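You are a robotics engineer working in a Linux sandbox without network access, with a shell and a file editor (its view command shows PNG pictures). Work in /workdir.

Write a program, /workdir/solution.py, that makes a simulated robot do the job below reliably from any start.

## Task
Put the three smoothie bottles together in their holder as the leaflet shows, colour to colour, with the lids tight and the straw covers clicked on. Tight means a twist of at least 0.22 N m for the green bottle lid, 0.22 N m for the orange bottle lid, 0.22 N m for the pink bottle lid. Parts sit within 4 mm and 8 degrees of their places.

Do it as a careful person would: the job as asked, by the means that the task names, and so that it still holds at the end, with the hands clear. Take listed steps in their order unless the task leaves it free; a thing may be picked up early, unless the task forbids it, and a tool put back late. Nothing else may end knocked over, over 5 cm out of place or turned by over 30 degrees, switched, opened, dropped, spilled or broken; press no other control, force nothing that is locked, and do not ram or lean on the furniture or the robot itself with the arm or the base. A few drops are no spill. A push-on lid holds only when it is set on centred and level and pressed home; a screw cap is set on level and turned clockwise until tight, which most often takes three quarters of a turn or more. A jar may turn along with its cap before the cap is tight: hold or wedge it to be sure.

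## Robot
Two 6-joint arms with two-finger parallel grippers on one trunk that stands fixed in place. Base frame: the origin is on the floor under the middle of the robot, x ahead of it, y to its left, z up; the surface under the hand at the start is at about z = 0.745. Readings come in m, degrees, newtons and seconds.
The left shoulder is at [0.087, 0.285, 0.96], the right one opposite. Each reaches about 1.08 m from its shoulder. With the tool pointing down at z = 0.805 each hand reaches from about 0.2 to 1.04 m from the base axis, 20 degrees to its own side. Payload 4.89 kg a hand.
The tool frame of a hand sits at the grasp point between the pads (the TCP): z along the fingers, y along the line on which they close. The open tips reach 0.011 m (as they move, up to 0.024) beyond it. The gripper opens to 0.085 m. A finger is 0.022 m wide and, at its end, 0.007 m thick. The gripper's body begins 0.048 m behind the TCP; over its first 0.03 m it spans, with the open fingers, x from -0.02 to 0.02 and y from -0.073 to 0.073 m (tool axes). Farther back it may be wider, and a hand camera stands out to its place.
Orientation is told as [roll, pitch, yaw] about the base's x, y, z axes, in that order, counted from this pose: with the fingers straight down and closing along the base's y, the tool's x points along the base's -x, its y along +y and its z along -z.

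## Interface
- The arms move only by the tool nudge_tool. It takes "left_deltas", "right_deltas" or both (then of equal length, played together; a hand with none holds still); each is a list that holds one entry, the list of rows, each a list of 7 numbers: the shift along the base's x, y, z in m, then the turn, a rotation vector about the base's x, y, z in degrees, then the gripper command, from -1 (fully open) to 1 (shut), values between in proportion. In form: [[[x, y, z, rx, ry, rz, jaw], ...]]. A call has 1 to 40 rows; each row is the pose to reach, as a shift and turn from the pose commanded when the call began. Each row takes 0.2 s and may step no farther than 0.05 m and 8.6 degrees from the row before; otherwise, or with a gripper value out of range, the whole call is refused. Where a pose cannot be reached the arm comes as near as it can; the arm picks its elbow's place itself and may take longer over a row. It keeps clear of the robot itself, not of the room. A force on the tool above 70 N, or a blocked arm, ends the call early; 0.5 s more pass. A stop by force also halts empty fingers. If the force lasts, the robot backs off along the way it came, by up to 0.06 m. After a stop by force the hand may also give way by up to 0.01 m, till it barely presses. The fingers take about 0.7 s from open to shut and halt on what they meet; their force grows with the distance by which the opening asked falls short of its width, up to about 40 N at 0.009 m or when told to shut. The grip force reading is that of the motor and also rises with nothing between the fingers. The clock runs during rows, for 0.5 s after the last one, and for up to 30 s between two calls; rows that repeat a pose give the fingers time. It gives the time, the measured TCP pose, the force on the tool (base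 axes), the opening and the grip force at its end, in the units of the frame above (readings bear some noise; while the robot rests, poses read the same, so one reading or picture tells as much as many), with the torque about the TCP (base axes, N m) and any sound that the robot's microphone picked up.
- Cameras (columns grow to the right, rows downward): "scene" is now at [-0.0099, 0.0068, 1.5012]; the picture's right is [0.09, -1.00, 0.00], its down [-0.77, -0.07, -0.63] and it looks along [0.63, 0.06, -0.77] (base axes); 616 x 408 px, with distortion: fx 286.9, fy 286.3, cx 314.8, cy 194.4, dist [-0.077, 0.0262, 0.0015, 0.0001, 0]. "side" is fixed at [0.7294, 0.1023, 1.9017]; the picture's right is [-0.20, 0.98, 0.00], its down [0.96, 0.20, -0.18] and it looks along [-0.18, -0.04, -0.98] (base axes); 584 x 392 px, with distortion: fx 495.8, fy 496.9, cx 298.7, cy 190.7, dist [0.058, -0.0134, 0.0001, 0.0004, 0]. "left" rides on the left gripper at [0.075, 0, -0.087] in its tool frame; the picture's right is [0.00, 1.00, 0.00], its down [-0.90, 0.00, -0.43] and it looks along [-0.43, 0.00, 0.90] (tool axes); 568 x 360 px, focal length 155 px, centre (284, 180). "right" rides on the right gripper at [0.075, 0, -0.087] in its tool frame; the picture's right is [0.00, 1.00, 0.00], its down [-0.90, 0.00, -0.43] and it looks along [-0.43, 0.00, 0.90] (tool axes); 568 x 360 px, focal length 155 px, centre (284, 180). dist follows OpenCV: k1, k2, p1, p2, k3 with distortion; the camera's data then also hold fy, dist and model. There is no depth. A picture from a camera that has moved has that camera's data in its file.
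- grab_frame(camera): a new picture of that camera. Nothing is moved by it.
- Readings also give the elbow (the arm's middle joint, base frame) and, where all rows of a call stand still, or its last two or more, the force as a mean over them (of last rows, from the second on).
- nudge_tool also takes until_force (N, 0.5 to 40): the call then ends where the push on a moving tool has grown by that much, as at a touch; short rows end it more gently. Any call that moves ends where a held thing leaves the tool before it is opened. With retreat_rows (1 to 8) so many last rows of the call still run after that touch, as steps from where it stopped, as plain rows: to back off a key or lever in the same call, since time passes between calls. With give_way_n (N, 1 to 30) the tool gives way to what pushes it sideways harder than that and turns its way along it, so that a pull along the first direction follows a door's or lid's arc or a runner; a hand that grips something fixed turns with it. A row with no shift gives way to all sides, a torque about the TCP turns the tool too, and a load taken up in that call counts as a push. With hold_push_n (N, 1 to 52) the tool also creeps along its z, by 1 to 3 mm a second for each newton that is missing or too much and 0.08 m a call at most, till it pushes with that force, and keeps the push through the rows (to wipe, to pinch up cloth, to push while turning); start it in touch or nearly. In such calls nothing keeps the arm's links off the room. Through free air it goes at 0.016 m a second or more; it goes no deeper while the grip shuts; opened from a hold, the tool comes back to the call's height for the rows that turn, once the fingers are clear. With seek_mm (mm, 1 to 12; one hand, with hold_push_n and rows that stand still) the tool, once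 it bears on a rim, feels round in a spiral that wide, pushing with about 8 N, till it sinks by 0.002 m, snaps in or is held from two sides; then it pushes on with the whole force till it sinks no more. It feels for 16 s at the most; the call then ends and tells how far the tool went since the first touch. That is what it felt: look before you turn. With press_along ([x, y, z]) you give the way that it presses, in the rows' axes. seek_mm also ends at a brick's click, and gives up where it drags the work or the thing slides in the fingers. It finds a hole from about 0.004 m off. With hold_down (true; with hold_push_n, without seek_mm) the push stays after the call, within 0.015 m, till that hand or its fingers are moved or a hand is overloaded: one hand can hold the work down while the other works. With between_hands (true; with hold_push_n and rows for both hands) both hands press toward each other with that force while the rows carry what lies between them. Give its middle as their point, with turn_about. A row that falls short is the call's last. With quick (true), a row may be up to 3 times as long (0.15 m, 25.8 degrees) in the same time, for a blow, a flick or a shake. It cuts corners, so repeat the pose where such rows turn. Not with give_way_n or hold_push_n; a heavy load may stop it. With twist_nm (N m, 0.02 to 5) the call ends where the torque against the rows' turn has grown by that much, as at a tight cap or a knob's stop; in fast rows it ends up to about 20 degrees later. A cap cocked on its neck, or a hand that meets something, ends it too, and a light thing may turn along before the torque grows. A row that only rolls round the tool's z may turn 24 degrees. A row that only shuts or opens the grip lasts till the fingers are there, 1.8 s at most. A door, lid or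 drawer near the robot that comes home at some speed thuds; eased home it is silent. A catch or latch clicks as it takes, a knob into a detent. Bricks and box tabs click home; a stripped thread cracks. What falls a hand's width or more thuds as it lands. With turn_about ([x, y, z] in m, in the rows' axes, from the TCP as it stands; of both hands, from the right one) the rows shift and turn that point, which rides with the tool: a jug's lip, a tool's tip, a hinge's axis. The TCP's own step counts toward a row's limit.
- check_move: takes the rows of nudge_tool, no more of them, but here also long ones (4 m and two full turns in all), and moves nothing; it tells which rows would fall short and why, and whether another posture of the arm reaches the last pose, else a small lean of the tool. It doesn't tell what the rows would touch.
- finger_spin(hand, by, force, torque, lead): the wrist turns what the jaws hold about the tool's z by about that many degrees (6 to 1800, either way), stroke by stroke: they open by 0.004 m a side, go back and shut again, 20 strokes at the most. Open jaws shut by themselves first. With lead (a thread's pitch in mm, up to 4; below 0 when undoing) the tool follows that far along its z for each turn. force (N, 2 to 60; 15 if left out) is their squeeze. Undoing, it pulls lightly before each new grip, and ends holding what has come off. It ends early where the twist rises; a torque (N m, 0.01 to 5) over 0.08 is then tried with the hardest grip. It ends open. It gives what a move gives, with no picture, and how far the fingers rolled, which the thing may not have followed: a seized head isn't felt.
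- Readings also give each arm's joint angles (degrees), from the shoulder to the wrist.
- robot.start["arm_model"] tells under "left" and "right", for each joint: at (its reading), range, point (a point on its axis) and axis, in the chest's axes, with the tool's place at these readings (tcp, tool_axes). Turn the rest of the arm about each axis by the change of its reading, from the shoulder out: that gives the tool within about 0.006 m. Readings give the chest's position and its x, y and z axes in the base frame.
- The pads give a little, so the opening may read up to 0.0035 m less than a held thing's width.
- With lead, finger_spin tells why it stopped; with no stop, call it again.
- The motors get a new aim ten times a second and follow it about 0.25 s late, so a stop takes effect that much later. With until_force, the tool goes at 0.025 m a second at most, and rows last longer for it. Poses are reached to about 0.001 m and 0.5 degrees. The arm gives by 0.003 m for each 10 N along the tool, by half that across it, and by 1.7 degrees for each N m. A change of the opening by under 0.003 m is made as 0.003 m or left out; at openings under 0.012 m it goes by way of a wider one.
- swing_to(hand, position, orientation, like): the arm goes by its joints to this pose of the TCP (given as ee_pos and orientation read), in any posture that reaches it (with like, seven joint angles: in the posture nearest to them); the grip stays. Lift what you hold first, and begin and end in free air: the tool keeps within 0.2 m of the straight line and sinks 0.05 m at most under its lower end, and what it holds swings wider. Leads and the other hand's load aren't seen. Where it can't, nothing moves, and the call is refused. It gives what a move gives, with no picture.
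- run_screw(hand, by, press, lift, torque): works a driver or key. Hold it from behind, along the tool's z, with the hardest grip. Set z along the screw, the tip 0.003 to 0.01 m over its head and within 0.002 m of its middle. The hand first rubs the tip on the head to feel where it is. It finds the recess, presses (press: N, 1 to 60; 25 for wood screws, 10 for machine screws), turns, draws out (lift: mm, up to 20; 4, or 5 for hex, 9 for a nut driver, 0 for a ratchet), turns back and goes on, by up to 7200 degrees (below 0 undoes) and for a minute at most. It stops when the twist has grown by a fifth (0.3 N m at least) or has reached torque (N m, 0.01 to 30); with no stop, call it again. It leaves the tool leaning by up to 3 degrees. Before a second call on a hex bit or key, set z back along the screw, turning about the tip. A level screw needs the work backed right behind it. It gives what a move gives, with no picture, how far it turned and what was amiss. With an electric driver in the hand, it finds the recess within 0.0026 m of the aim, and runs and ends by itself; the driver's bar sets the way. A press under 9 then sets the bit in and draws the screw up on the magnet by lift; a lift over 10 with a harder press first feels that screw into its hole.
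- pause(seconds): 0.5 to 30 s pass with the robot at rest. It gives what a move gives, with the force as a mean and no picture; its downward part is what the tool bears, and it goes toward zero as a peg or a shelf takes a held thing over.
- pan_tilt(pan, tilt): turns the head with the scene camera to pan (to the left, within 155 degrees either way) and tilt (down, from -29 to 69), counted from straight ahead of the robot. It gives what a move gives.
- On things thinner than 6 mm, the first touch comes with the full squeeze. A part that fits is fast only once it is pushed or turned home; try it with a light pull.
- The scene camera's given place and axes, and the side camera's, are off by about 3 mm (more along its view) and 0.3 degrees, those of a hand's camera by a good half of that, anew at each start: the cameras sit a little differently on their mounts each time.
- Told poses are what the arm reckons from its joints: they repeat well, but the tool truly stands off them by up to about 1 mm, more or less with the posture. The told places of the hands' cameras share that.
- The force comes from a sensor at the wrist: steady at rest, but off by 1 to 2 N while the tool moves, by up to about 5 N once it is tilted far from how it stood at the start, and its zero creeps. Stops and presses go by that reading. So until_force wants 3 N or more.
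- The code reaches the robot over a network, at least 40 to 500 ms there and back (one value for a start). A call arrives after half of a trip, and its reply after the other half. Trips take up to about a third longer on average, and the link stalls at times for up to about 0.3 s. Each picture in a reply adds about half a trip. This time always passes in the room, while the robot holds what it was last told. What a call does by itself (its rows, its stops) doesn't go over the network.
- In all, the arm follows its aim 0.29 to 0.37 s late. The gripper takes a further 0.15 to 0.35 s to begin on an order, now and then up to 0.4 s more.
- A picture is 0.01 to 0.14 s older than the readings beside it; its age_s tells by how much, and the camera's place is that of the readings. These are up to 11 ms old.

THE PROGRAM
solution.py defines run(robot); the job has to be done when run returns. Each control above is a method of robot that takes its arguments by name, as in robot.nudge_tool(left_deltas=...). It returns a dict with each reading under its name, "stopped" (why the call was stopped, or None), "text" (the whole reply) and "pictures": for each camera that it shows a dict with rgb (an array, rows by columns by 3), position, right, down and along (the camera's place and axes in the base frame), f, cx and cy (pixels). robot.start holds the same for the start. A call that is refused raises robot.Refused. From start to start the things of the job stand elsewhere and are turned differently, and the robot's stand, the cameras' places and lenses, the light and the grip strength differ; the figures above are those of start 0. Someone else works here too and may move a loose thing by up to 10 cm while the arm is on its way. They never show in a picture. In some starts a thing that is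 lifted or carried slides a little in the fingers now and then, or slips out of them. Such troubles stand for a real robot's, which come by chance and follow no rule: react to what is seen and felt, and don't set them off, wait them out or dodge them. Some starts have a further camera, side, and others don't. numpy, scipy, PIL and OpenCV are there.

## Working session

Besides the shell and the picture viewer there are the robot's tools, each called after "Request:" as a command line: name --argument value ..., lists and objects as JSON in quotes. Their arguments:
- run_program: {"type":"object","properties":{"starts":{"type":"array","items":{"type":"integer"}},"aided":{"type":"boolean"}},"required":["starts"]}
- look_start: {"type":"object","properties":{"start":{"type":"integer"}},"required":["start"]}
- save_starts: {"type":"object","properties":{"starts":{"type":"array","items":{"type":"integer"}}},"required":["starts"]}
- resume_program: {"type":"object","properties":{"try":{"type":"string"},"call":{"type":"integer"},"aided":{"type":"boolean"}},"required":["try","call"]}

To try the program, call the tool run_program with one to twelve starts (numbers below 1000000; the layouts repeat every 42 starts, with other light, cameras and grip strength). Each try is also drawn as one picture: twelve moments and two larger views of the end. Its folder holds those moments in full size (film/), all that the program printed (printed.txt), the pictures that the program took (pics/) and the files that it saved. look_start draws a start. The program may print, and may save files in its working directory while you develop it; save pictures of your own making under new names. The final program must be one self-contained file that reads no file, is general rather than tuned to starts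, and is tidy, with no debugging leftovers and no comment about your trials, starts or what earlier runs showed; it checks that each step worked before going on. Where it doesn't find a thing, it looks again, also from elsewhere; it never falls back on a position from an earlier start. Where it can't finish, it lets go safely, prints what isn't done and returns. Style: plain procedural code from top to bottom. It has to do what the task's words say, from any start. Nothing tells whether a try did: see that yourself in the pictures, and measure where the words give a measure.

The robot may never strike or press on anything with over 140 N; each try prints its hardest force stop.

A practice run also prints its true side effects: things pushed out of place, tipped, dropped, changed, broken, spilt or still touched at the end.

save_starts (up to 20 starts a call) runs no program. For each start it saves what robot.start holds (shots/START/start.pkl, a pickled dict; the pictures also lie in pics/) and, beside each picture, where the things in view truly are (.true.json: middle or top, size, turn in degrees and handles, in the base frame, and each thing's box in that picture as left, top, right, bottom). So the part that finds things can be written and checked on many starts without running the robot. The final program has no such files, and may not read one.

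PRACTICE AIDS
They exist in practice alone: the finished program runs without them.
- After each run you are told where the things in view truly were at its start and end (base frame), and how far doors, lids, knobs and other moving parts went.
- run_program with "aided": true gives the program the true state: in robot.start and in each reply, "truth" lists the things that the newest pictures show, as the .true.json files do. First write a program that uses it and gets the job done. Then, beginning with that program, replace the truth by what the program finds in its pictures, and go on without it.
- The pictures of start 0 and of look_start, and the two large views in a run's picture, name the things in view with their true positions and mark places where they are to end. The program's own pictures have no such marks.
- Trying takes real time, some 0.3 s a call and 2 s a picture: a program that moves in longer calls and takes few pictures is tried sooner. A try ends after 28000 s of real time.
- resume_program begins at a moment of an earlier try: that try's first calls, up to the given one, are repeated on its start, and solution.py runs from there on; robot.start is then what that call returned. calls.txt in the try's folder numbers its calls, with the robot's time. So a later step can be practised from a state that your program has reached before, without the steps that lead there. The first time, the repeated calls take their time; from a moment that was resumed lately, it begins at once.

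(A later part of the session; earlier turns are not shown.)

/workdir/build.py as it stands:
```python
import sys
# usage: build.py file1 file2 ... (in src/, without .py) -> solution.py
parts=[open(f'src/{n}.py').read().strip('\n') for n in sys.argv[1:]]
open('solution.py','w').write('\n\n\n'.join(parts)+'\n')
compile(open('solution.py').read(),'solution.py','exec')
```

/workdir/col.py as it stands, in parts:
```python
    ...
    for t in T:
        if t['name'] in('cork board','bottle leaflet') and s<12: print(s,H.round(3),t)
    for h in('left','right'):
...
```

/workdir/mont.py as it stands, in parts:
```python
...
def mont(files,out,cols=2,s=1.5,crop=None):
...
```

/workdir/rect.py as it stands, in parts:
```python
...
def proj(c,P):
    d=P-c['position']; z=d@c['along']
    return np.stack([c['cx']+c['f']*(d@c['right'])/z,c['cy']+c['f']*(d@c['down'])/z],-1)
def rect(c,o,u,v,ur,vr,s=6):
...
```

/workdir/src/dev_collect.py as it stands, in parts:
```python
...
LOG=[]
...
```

Request:
run_program --starts '[0,1,2,3]' --aided true

```text
start 0: the program ran to its end; ended at 301 s after 148 calls; force stops 0; side effects: none; picture: runs/009_start0/film.png
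truly, at the start (base frame, m): green smoothie bottle middle [0.715, 0.139, 0.819], turned -27.0 degrees; strainer insert middle [0.613, 0.255, 0.772], turned -133.0 degrees; steel straw middle [0.706, 0.075, 0.841], turned -90.0 degrees; orange smoothie bottle middle [0.633, 0.496, 0.772], turned -31.0 degrees; strainer insert middle [0.8, 0.339, 0.764], turned -120.0 degrees; steel straw middle [0.706, 0.02, 0.841], turned -90.0 degrees; pink smoothie bottle middle [0.682, 0.442, 0.807], turned -116.0 degrees; strainer insert middle [0.427, 0.354, 0.76], turned 51.0 degrees; steel straw middle [0.706, -0.035, 0.841], turned -90.0 degrees; green bottle lid middle [0.523, -0.292, 0.775], turned 10.0 degrees; green straw cover middle [0.556, -0.406, 0.759], turned -100.0 degrees; orange bottle lid middle [0.426, -0.114, 0.77], turned 31.0 degrees; orange straw cover middle [0.482, 0.056, 0.77], turned 151.0 degrees; pink bottle lid middle [0.556, -0.199, 0.775], turned -35.0 degrees; pink straw cover middle [0.801, -0.289, 0.758], turned -84.0 degrees; bottle holder middle [0.561, 0.02, 0.784], turned -90.0 degrees
truly, at the end (base frame, m): green smoothie bottle middle [0.715, 0.139, 0.819], turned -27.0 degrees; strainer insert middle [0.613, 0.255, 0.772], turned -133.0 degrees; steel straw middle [0.706, 0.075, 0.841], turned -90.0 degrees; orange smoothie bottle middle [0.633, 0.496, 0.772], turned -31.0 degrees; strainer insert middle [0.8, 0.339, 0.764], turned -120.0 degrees; steel straw middle [0.706, 0.02, 0.841], turned -90.0 degrees; pink smoothie bottle middle [0.682, 0.442, 0.807], turned -116.0 degrees; strainer insert middle [0.427, 0.354, 0.76], turned 51.0 degrees; steel straw middle [0.706, -0.035, 0.841], turned -90.0 degrees; green bottle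 lid middle [0.523, -0.292, 0.775], turned 10.0 degrees; green straw cover middle [0.556, -0.406, 0.759], turned -100.0 degrees; orange bottle lid middle [0.426, -0.114, 0.77], turned 31.0 degrees; orange straw cover middle [0.482, 0.056, 0.77], turned 151.0 degrees; pink bottle lid middle [0.556, -0.199, 0.775], turned -35.0 degrees; pink straw cover middle [0.801, -0.289, 0.758], turned -84.0 degrees
[{'name': 'bottle leaflet', 'centre': [0.897, 0.039, 0.878], 'size': [0.42, 0.193, 0.265], 'yaw': -86.0, 'tilt': 0, 'foot_top_z': [0.745, 1.01]}] [{'name': 'green towel', 'centre': [0.861, -0.518, 0.766], 'corners': [[0.761, -0.501, 0.767], [0.848, -0.623, 0.754], [0.96, -0.56, 0.759], [0.899, -0.442, 0.747]], 'top_z': 0.811, 'own_corners': [[0.902, -0.606, 0.746], [0.826, -0.605, 0.749], [0.771, -0.576, 0.748], [0.899, -0.442, 0.747]], 'lies_open': 0.21}]
holder 160 the left arm has no free way
71 300.4 2.440082774

start 1: the program ran to its end; ended at 307 s after 146 calls; force stops 0; side effects: none; picture: runs/009_start1/film.png
truly, at the start (base frame, m): green smoothie bottle middle [0.73, 0.27, 0.819], turned -110.0 degrees; strainer insert middle [0.611, 0.522, 0.765], turned 16.0 degrees; steel straw middle [0.706, 0.175, 0.841], turned -90.0 degrees; orange smoothie bottle middle [0.866, 0.391, 0.772], turned 77.0 degrees; strainer insert middle [0.682, 0.4, 0.772], turned -104.0 degrees; steel straw middle [0.706, 0.12, 0.841], turned -90.0 degrees; pink smoothie bottle middle [0.534, 0.599, 0.772], turned -175.0 degrees; strainer insert middle [0.603, 0.35, 0.772], turned -175.0 degrees; steel straw middle [0.706, 0.065, 0.841], turned -90.0 degrees; green bottle lid middle [0.599, -0.303, 0.763], turned 115.0 degrees; green straw cover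 middle [0.598, -0.182, 0.771], turned 38.0 degrees; orange bottle lid middle [0.53, -0.099, 0.775], turned 55.0 degrees; orange straw cover middle [0.648, 0.254, 0.771], turned 20.0 degrees; pink bottle lid middle [0.611, -0.115, 0.775], turned -90.0 degrees; pink straw cover middle [0.797, -0.223, 0.758], turned -6.0 degrees; bottle holder middle [0.561, 0.12, 0.784], turned -90.0 degrees
truly, at the end (base frame, m): green smoothie bottle middle [0.73, 0.27, 0.819], turned -110.0 degrees; strainer insert middle [0.611, 0.522, 0.765], turned 16.0 degrees; steel straw middle [0.706, 0.175, 0.841], turned -90.0 degrees; orange smoothie bottle middle [0.866, 0.391, 0.772], turned 77.0 degrees; strainer insert middle [0.682, 0.4, 0.772], turned -104.0 degrees; steel straw middle [0.706, 0.12, 0.841], turned -90.0 degrees; pink smoothie bottle middle [0.534, 0.599, 0.772], turned -175.0 degrees; strainer insert middle [0.603, 0.35, 0.772], turned -175.0 degrees; steel straw middle [0.706, 0.065, 0.841], turned -90.0 degrees; green bottle lid middle [0.599, -0.303, 0.763], turned 115.0 degrees; green straw cover middle [0.598, -0.182, 0.771], turned 38.0 degrees; orange bottle lid middle [0.56, -0.054, 0.775], turned 57.0 degrees; orange straw cover middle [0.648, 0.254, 0.771], turned 20.0 degrees; pink bottle lid middle [0.611, -0.115, 0.775], turned -90.0 degrees; pink straw cover middle [0.797, -0.223, 0.758], turned -6.0 degrees
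[{'name': 'bottle leaflet', 'centre': [0.909, 0.113, 0.878], 'size': [0.42, 0.193, 0.265], 'yaw': -85.0, 'tilt': 0, 'foot_top_z': [0.745, 1.01]}] [{'name': 'green towel', 'centre': [0.861, -0.418, 0.766], 'corners': [[0.76, -0.401, 0.767], [0.848, -0.523, 0.754], [0.96, -0.46, 0.759], [0.899, -0.342, 0.747]], 'top_z': 0.811, 'own_corners': [[0.901, -0.507, 0.746], [0.826, -0.505, 0.749], [0.771, -0.476, 0.748], [0.899, -0.342, 0.747]], 'lies_open': 0.21}]
holder 160 the left arm has no free way
orange bottle the left arm has no free way None
70 306.4 2.377754608

start 2: the program ran to its end; ended at 253 s after 145 calls; force stops 0; side effects: none; picture: runs/009_start2/film.png
truly, at the start (base frame, m): green smoothie bottle middle [0.644, -0.057, 0.819], turned -7.0 degrees; strainer insert middle [0.451, 0.217, 0.772], turned 75.0 degrees; steel straw middle [0.706, -0.025, 0.841], turned -90.0 degrees; orange smoothie bottle middle [0.708, 0.158, 0.819], turned 79.0 degrees; strainer insert middle [0.602, 0.331, 0.764], turned 141.0 degrees; steel straw middle [0.706, -0.08, 0.841], turned -90.0 degrees; pink smoothie bottle middle [0.849, 0.225, 0.772], turned 81.0 degrees; strainer insert middle [0.52, 0.248, 0.772], turned 94.0 degrees; steel straw middle [0.706, -0.135, 0.841], turned -90.0 degrees; green bottle lid middle [0.538, -0.324, 0.775], turned -122.0 degrees; green straw cover middle [0.746, -0.423, 0.77], turned -30.0 degrees; orange bottle lid middle [0.427, -0.25, 0.77], turned 67.0 degrees; orange straw cover middle [0.737, 0.019, 0.77], turned 104.0 degrees; pink bottle lid middle [0.649, -0.244, 0.775], turned 82.0 degrees; pink straw cover middle [0.803, -0.346, 0.758], turned -59.0 degrees; bottle holder middle [0.561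, -0.08, 0.784], turned -90.0 degrees
truly, at the end (base frame, m): green smoothie bottle middle [0.644, -0.057, 0.819], turned -7.0 degrees; strainer insert middle [0.451, 0.217, 0.772], turned 75.0 degrees; steel straw middle [0.706, -0.025, 0.841], turned -90.0 degrees; orange smoothie bottle middle [0.708, 0.158, 0.819], turned 79.0 degrees; strainer insert middle [0.602, 0.331, 0.764], turned 141.0 degrees; steel straw middle [0.706, -0.08, 0.841], turned -90.0 degrees; pink smoothie bottle middle [0.849, 0.225, 0.772], turned 81.0 degrees; strainer insert middle [0.52, 0.248, 0.772], turned 94.0 degrees; steel straw middle [0.706, -0.135, 0.841], turned -90.0 degrees; green bottle lid middle [0.538, -0.324, 0.775], turned -122.0 degrees; green straw cover middle [0.746, -0.423, 0.77], turned -30.0 degrees; orange bottle lid middle [0.427, -0.25, 0.77], turned 67.0 degrees; orange straw cover middle [0.737, 0.019, 0.77], turned 104.0 degrees; pink bottle lid middle [0.649, -0.244, 0.775], turned 82.0 degrees; pink straw cover middle [0.803, -0.346, 0.758], turned -59.0 degrees; bottle holder middle [0.561, -0.08, 0.784], turned -90.0 degrees
[{'name': 'bottle leaflet', 'centre': [0.919, -0.033, 0.878], 'size': [0.42, 0.193, 0.265], 'yaw': -88.0, 'tilt': 0, 'foot_top_z': [0.745, 1.01]}] [{'name': 'green towel', 'centre': [0.861, -0.618, 0.766], 'corners': [[0.76, -0.601, 0.767], [0.848, -0.723, 0.754], [0.96, -0.66, 0.759], [0.899, -0.542, 0.747]], 'top_z': 0.811, 'own_corners': [[0.901, -0.707, 0.746], [0.826, -0.705, 0.749], [0.771, -0.676, 0.748], [0.899, -0.542, 0.747]], 'lies_open': 0.21}]
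holder -160 the right arm has no free way
70 253.3 2.368478411

start 3: the program ran to its end; ended at 310 s after 144 calls; force stops 0; side effects: none; picture: runs/009_start3/film.png
truly, at the start (base frame, m): green smoothie bottle middle [0.577, 0.227, 0.819], turned -108.0 degrees; strainer insert middle [0.401, 0.363, 0.772], turned 26.0 degrees; steel straw middle [0.556, 0.125, 0.841], turned -90.0 degrees; orange smoothie bottle middle [0.549, 0.378, 0.819], turned 2.0 degrees; strainer insert middle [0.484, 0.479, 0.765], turned 112.0 degrees; steel straw middle [0.556, 0.07, 0.841], turned -90.0 degrees; pink smoothie bottle middle [0.597, 0.571, 0.772], turned 0.0 degrees; strainer insert middle [0.6, 0.305, 0.772], turned 15.0 degrees; steel straw middle [0.556, 0.015, 0.841], turned -90.0 degrees; green bottle lid middle [0.466, -0.232, 0.775], turned 176.0 degrees; green straw cover middle [0.486, -0.301, 0.77], turned 143.0 degrees; orange bottle lid middle [0.283, 0.027, 0.771], turned 82.0 degrees; orange straw cover middle [0.531, -0.052, 0.77], turned 110.0 degrees; pink bottle lid middle [0.609, -0.266, 0.775], turned 111.0 degrees; pink straw cover middle [0.66, -0.173, 0.758], turned 34.0 degrees; bottle leaflet middle [0.74, 0.17, 0.878], turned -89.0 degrees
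truly, at the end (base frame, m): green smoothie bottle middle [0.577, 0.227, 0.819], turned -108.0 degrees; strainer insert middle [0.401, 0.363, 0.772], turned 26.0 degrees; steel straw middle [0.556, 0.125, 0.841], turned -90.0 degrees; orange smoothie bottle middle [0.549, 0.378, 0.819], turned 2.0 degrees; strainer insert middle [0.484, 0.479, 0.765], turned 112.0 degrees; steel straw middle [0.556, 0.07, 0.841], turned -90.0 degrees; pink smoothie bottle middle [0.597, 0.571, 0.772], turned 0.0 degrees; strainer insert middle [0.6, 0.305, 0.772], turned 15.0 degrees; steel straw middle [0.556, 0.015, 0.841], turned -90.0 degrees; green bottle lid middle [0.466, -0.232, 0.775], turned 176.0 degrees; green straw cover middle [0.486, -0.301, 0.77], turned 143.0 degrees; orange bottle lid middle [0.283, 0.027, 0.771], turned 82.0 degrees; orange straw cover middle [0.531, -0.052, 0.77], turned 110.0 degrees; pink bottle lid middle [0.609, -0.266, 0.775], turned 111.0 degrees; pink straw cover middle [0.66, -0.173, 0.758], turned 34.0 degrees; bottle leaflet middle [0.74, 0.17, 0.878], turned -89.0 degrees
[{'name': 'bottle leaflet', 'centre': [0.74, 0.17, 0.878], 'size': [0.42, 0.193, 0.265], 'yaw': -89.0, 'tilt': 0, 'foot_top_z': [0.745, 1.01]}] [{'name': 'green towel', 'centre': [0.711, -0.468, 0.766], 'corners': [[0.61, -0.451, 0.767], [0.698, -0.573, 0.754], [0.81, -0.51, 0.759], [0.749, -0.392, 0.747]], 'top_z': 0.811, 'own_corners': [[0.751, -0.557, 0.746], [0.676, -0.555, 0.749], [0.621, -0.526, 0.748], [0.749, -0.392, 0.747]], 'lies_open': 0.21}]
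holder 160 the left arm has no free way
69 309.6 2.351591956
```

```bash
cd /workdir
cat > ds.py <<'E'
import pickle,cv2,numpy as np,glob
def load(s):
    f=sorted(glob.glob(f'/workdir/runs/*_start{s}/data.pkl'))[-1]
    L,T=pickle.load(open(f,'rb'))
    for l in L: l['cam']['rgb']=cv2.imdecode(l['png'],1)
    return L,T
def starts(): return sorted({int(f.split('_start')[1].split('/')[0]) for f in glob.glob('/workdir/runs/*/data.pkl')})
E
python - <<'E'
from ds import *; from mont import mont
L,T=load(2)
mont([l['cam']['rgb'][:,:,::-1].copy() for l in L[:8]]+[l['cam']['rgb'][:,:,::-1].copy() for l in L if l['tag']=='stand'][:4],'v/a.jpg',3,1.0)
E
```

```text
(no output)
```

View /workdir/v/a.jpg

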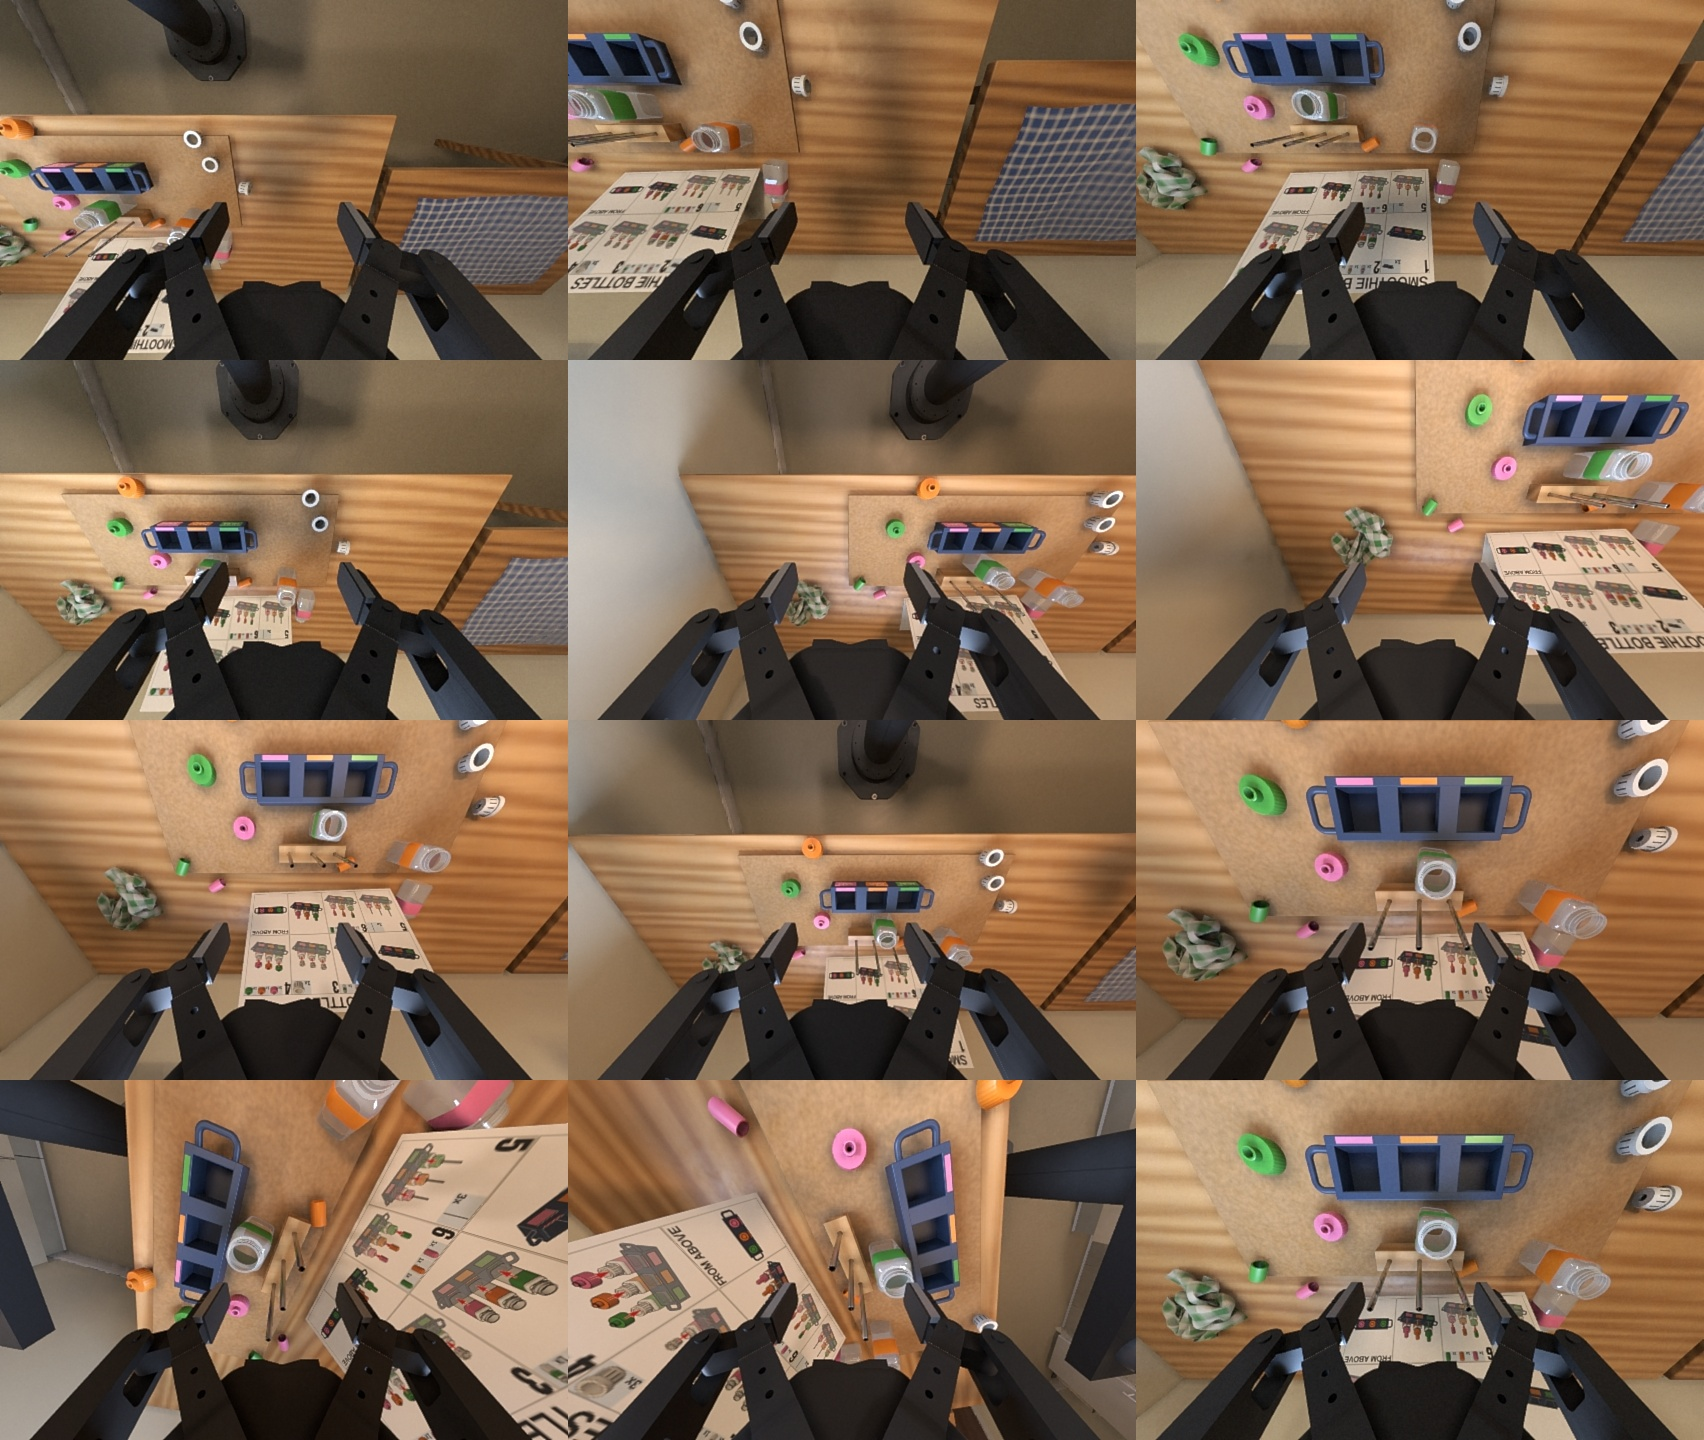

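```bash
cd /workdir; cat > t1.py <<'E'
from ds import *; from rect import proj
ims=[]
for s in (2,3):
    L,T=load(s); H=np.mean([t['centre'] for t in T if 'steel' in t['name']],0)-[.145,0,0]
    X,Y=np.meshgrid(np.arange(-.4,.7,.003),np.arange(1.2,-1.2,-.003),indexing='ij')
    P=np.dstack([X+H[0],Y+H[1],0*X+.745]); S=[]
    for l in L[:8]:
        c=l['cam']; q=proj(c,P).astype(np.float32)-.5
        im=cv2.remap(c['rgb'].astype(np.float32),q[...,0],q[...,1],1,borderValue=(np.nan,)*3); im[(q[...,1]>200)&(abs(q[...,0]-284)<(q[...,1]-200)*1.3+110)]=np.nan; S.append(im)
    m=np.nan_to_num(np.nanmedian(S,0)).astype(np.uint8)[...,::-1].copy()
    for x in np.arange(-.4,.7,.1):
        for y in np.arange(-1.2,1.21,.1): cv2.circle(m,(int((1.2-y)/.003),int((x+.4)/.003)),2 if abs(x*y)<1e-6 else 1,(0,255,255),-1)
    ims.append(m)
cv2.imwrite('v/a.jpg',cv2.resize(np.vstack(ims),None,fx=1.3,fy=1.3))
E
python t1.py 2>/dev/null
```

```text
(no output)
```

View /workdir/v/a.jpg

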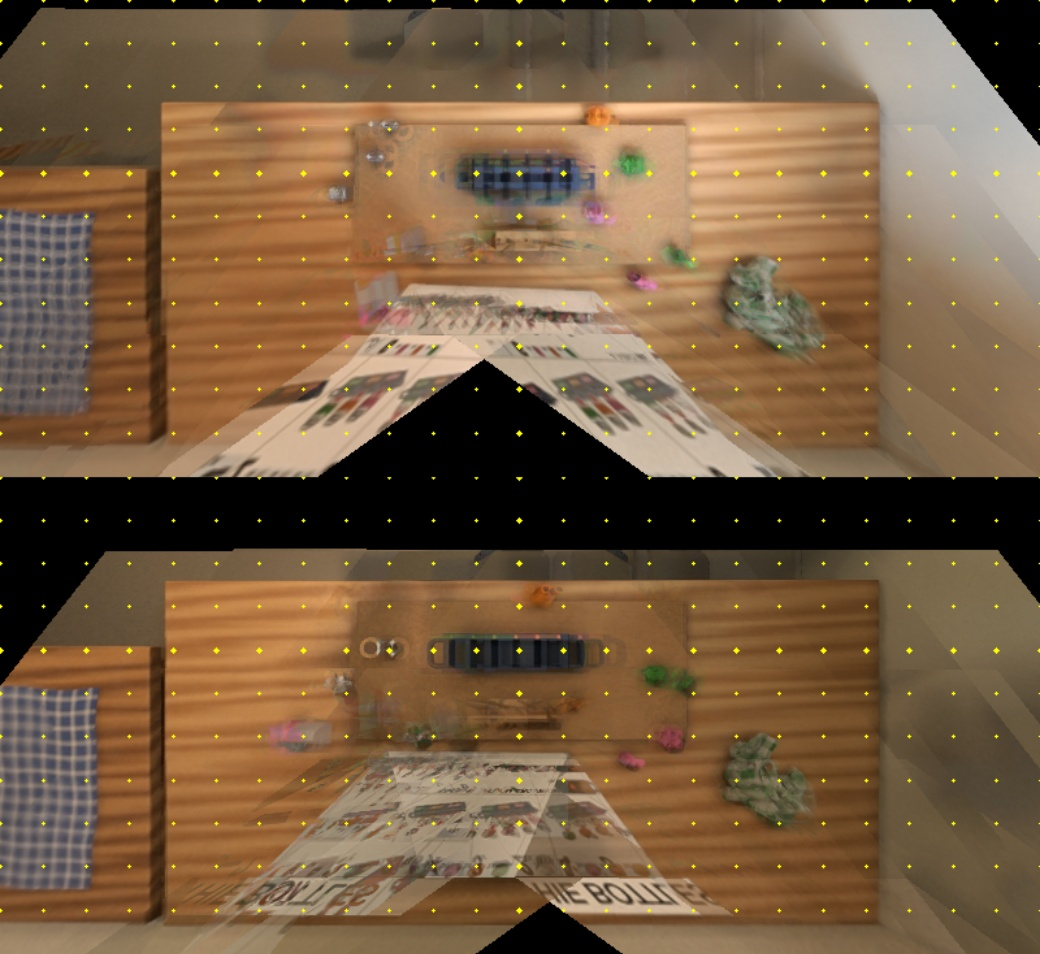

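```bash
cd /workdir
cat > t1.py <<'E'
from ds import *; from rect import proj
rows=[]
for s in starts()[:4]:
    L,T=load(s); H=np.mean([t['centre'] for t in T if 'steel' in t['name']],0)-[.145,0,0]
    row=[]
    for hand in('left','right'):
      pl=np.full((300,800,3),255,np.uint8)
      def put(rgb,col,r=1):
        l=np.log(rgb+8.); 
        for k,(a,b) in enumerate(zip(l,rgb)):
            cv2.circle(pl,(int(b[0]*1.5),int(230-(a[0]-a[1])*200)),r,col,-1)
            cv2.circle(pl,(400+int(b[0]*1.5),int(230-(a[1]-a[2])*150)),r,col,-1)
      D=[]
      for l in L:
        if l['hand']!=hand: continue
        c=l['cam']; im=cv2.GaussianBlur(c['rgb'].astype(np.float32),(0,0),.8)
        def at(P):
            P=np.array(P,float).reshape(-1,3); P=P[(P-c['position'])@c['along']>.05]
            q=np.round(proj(c,P)-.5).astype(int); return q[(q[:,0]>=0)&(q[:,0]<568)&(q[:,1]>=0)&(q[:,1]<195)]
        bg=np.ones((360,568),bool)
        for t in T:
            if t['name']=='cork board' or 'towel' in t['name']: continue
            r=np.array(t['size'])/2; r=r if 'steel' in t['name'] else np.array([.1,.21,.14]) if 'leaf' in t['name'] else np.array([.04,.16,.03]) if 'holder' in t['name'] else r*0+r.max()*1.1
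            P=np.array([[a,b,d] for a in(-1,1) for b in(-1,1) for d in(-1,1)])*r+t['centre']; 
            if ((P-c['position'])@c['along']).min()<.02: continue
            m=np.zeros((360,568),np.uint8); cv2.fillConvexPoly(m,cv2.convexHull(proj(c,P).astype(np.int32)),1); bg&=m==0
        q=at(np.random.rand(300,3)*[.35,.8,0]+[H[0]-.14,H[1]-.4,.75]); q=q[bg[q[:,1],q[:,0]]]; put(im[q[:,1],q[:,0]],(90,90,90),0)
        for t in l['truth']:
            n=t['name']; p=np.array(t['centre']); a=np.arange(0,6.28,.8); ring=np.stack([np.cos(a),np.sin(a),0*a],1)
            col={'green':(0,180,0),'orange':(0,140,255),'pink':(200,60,255)}.get(n.split()[0])
            if np.linalg.norm((p-c['position'])[:2])>.2: continue
            if 'cover' in n: P=p+ring*.008
            elif 'lid' in n: P=p+ring*.018
            elif 'insert' in n and t['tilt']==0: P=p+ring*.018+[0,0,.014]; col=(255,200,0)
            else: continue
            q=at(P); D.append((im[q[:,1],q[:,0]],col))
      for a,b in D: put(a,b)
      for v in (0,.5,1): cv2.line(pl,(0,int(230-v*200)),(400,int(230-v*200)),(200,200,200)); cv2.line(pl,(400,int(230-v*150)),(800,int(230-v*150)),(200,200,200))
      row.append(pl)
    rows.append(np.hstack(row))
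cv2.imwrite('v/a.png',np.vstack(rows))
E
python t1.py
```

```text
(no output)
```

View /workdir/v/a.png

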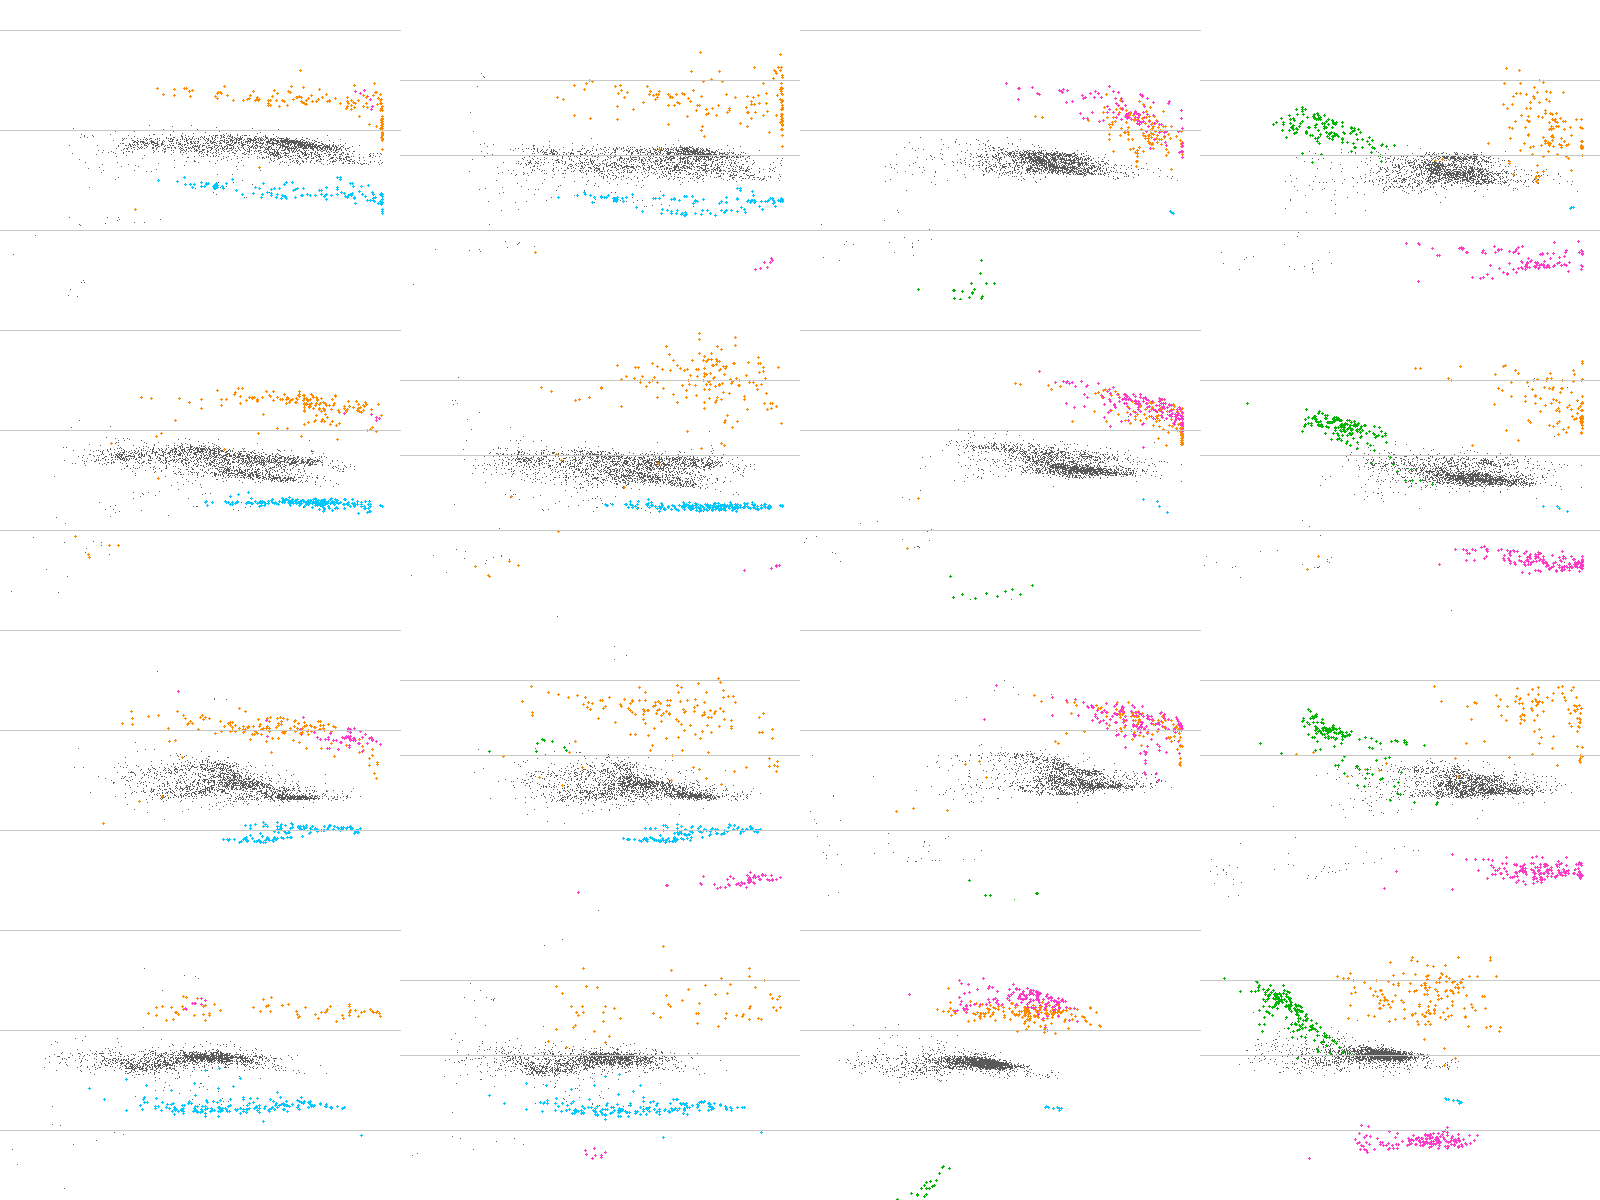

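```bash
cd /workdir; cat > t1.py <<'E'
from ds import *; from rect import proj,rect; from mont import mont
ims=[]
for s,tag in((0,'green cover'),(1,'pink cover'),(2,'green cover'),(0,'pink lid'),(1,'strainer strainer 0.6')):
    L,T=load(s); t0=None
    for l in [l for l in L if l['tag'].startswith(tag)][:4]:
        x,y=map(float,l['tag'].split()[-2:]); t=min(l['truth'],key=lambda t:np.hypot(t['centre'][0]-x,t['centre'][1]-y))
        c=l['cam']; a=np.array(t['centre'])-c['position']; a/=np.linalg.norm(a); u=np.cross(c['down'],a); u/=np.linalg.norm(u)
        ims.append(rect(c,t['centre'],u,np.cross(a,u),(-35,35),(-35,35),3))
for s,tag in((0,'orange bottle'),(2,'orange bottle'),(2,'green bottle')):
    L,T=load(s)
    for l in [l for l in L if l['tag'].startswith(tag)][:4]:
        x,y=map(float,l['tag'].split()[-2:]); t=min(l['truth'],key=lambda t:np.hypot(t['centre'][0]-x,t['centre'][1]-y))
        c=l['cam']; a=np.array(t['centre'])-c['position']; a/=np.linalg.norm(a); u=np.cross(c['down'],a); u/=np.linalg.norm(u)
        ims.append(rect(c,t['centre'],u,np.cross(a,u),(-70,70),(-70,70),1.5))
mont(ims,'v/a.jpg',8,1.0)
E
python t1.py
```

```text
(no output)
```

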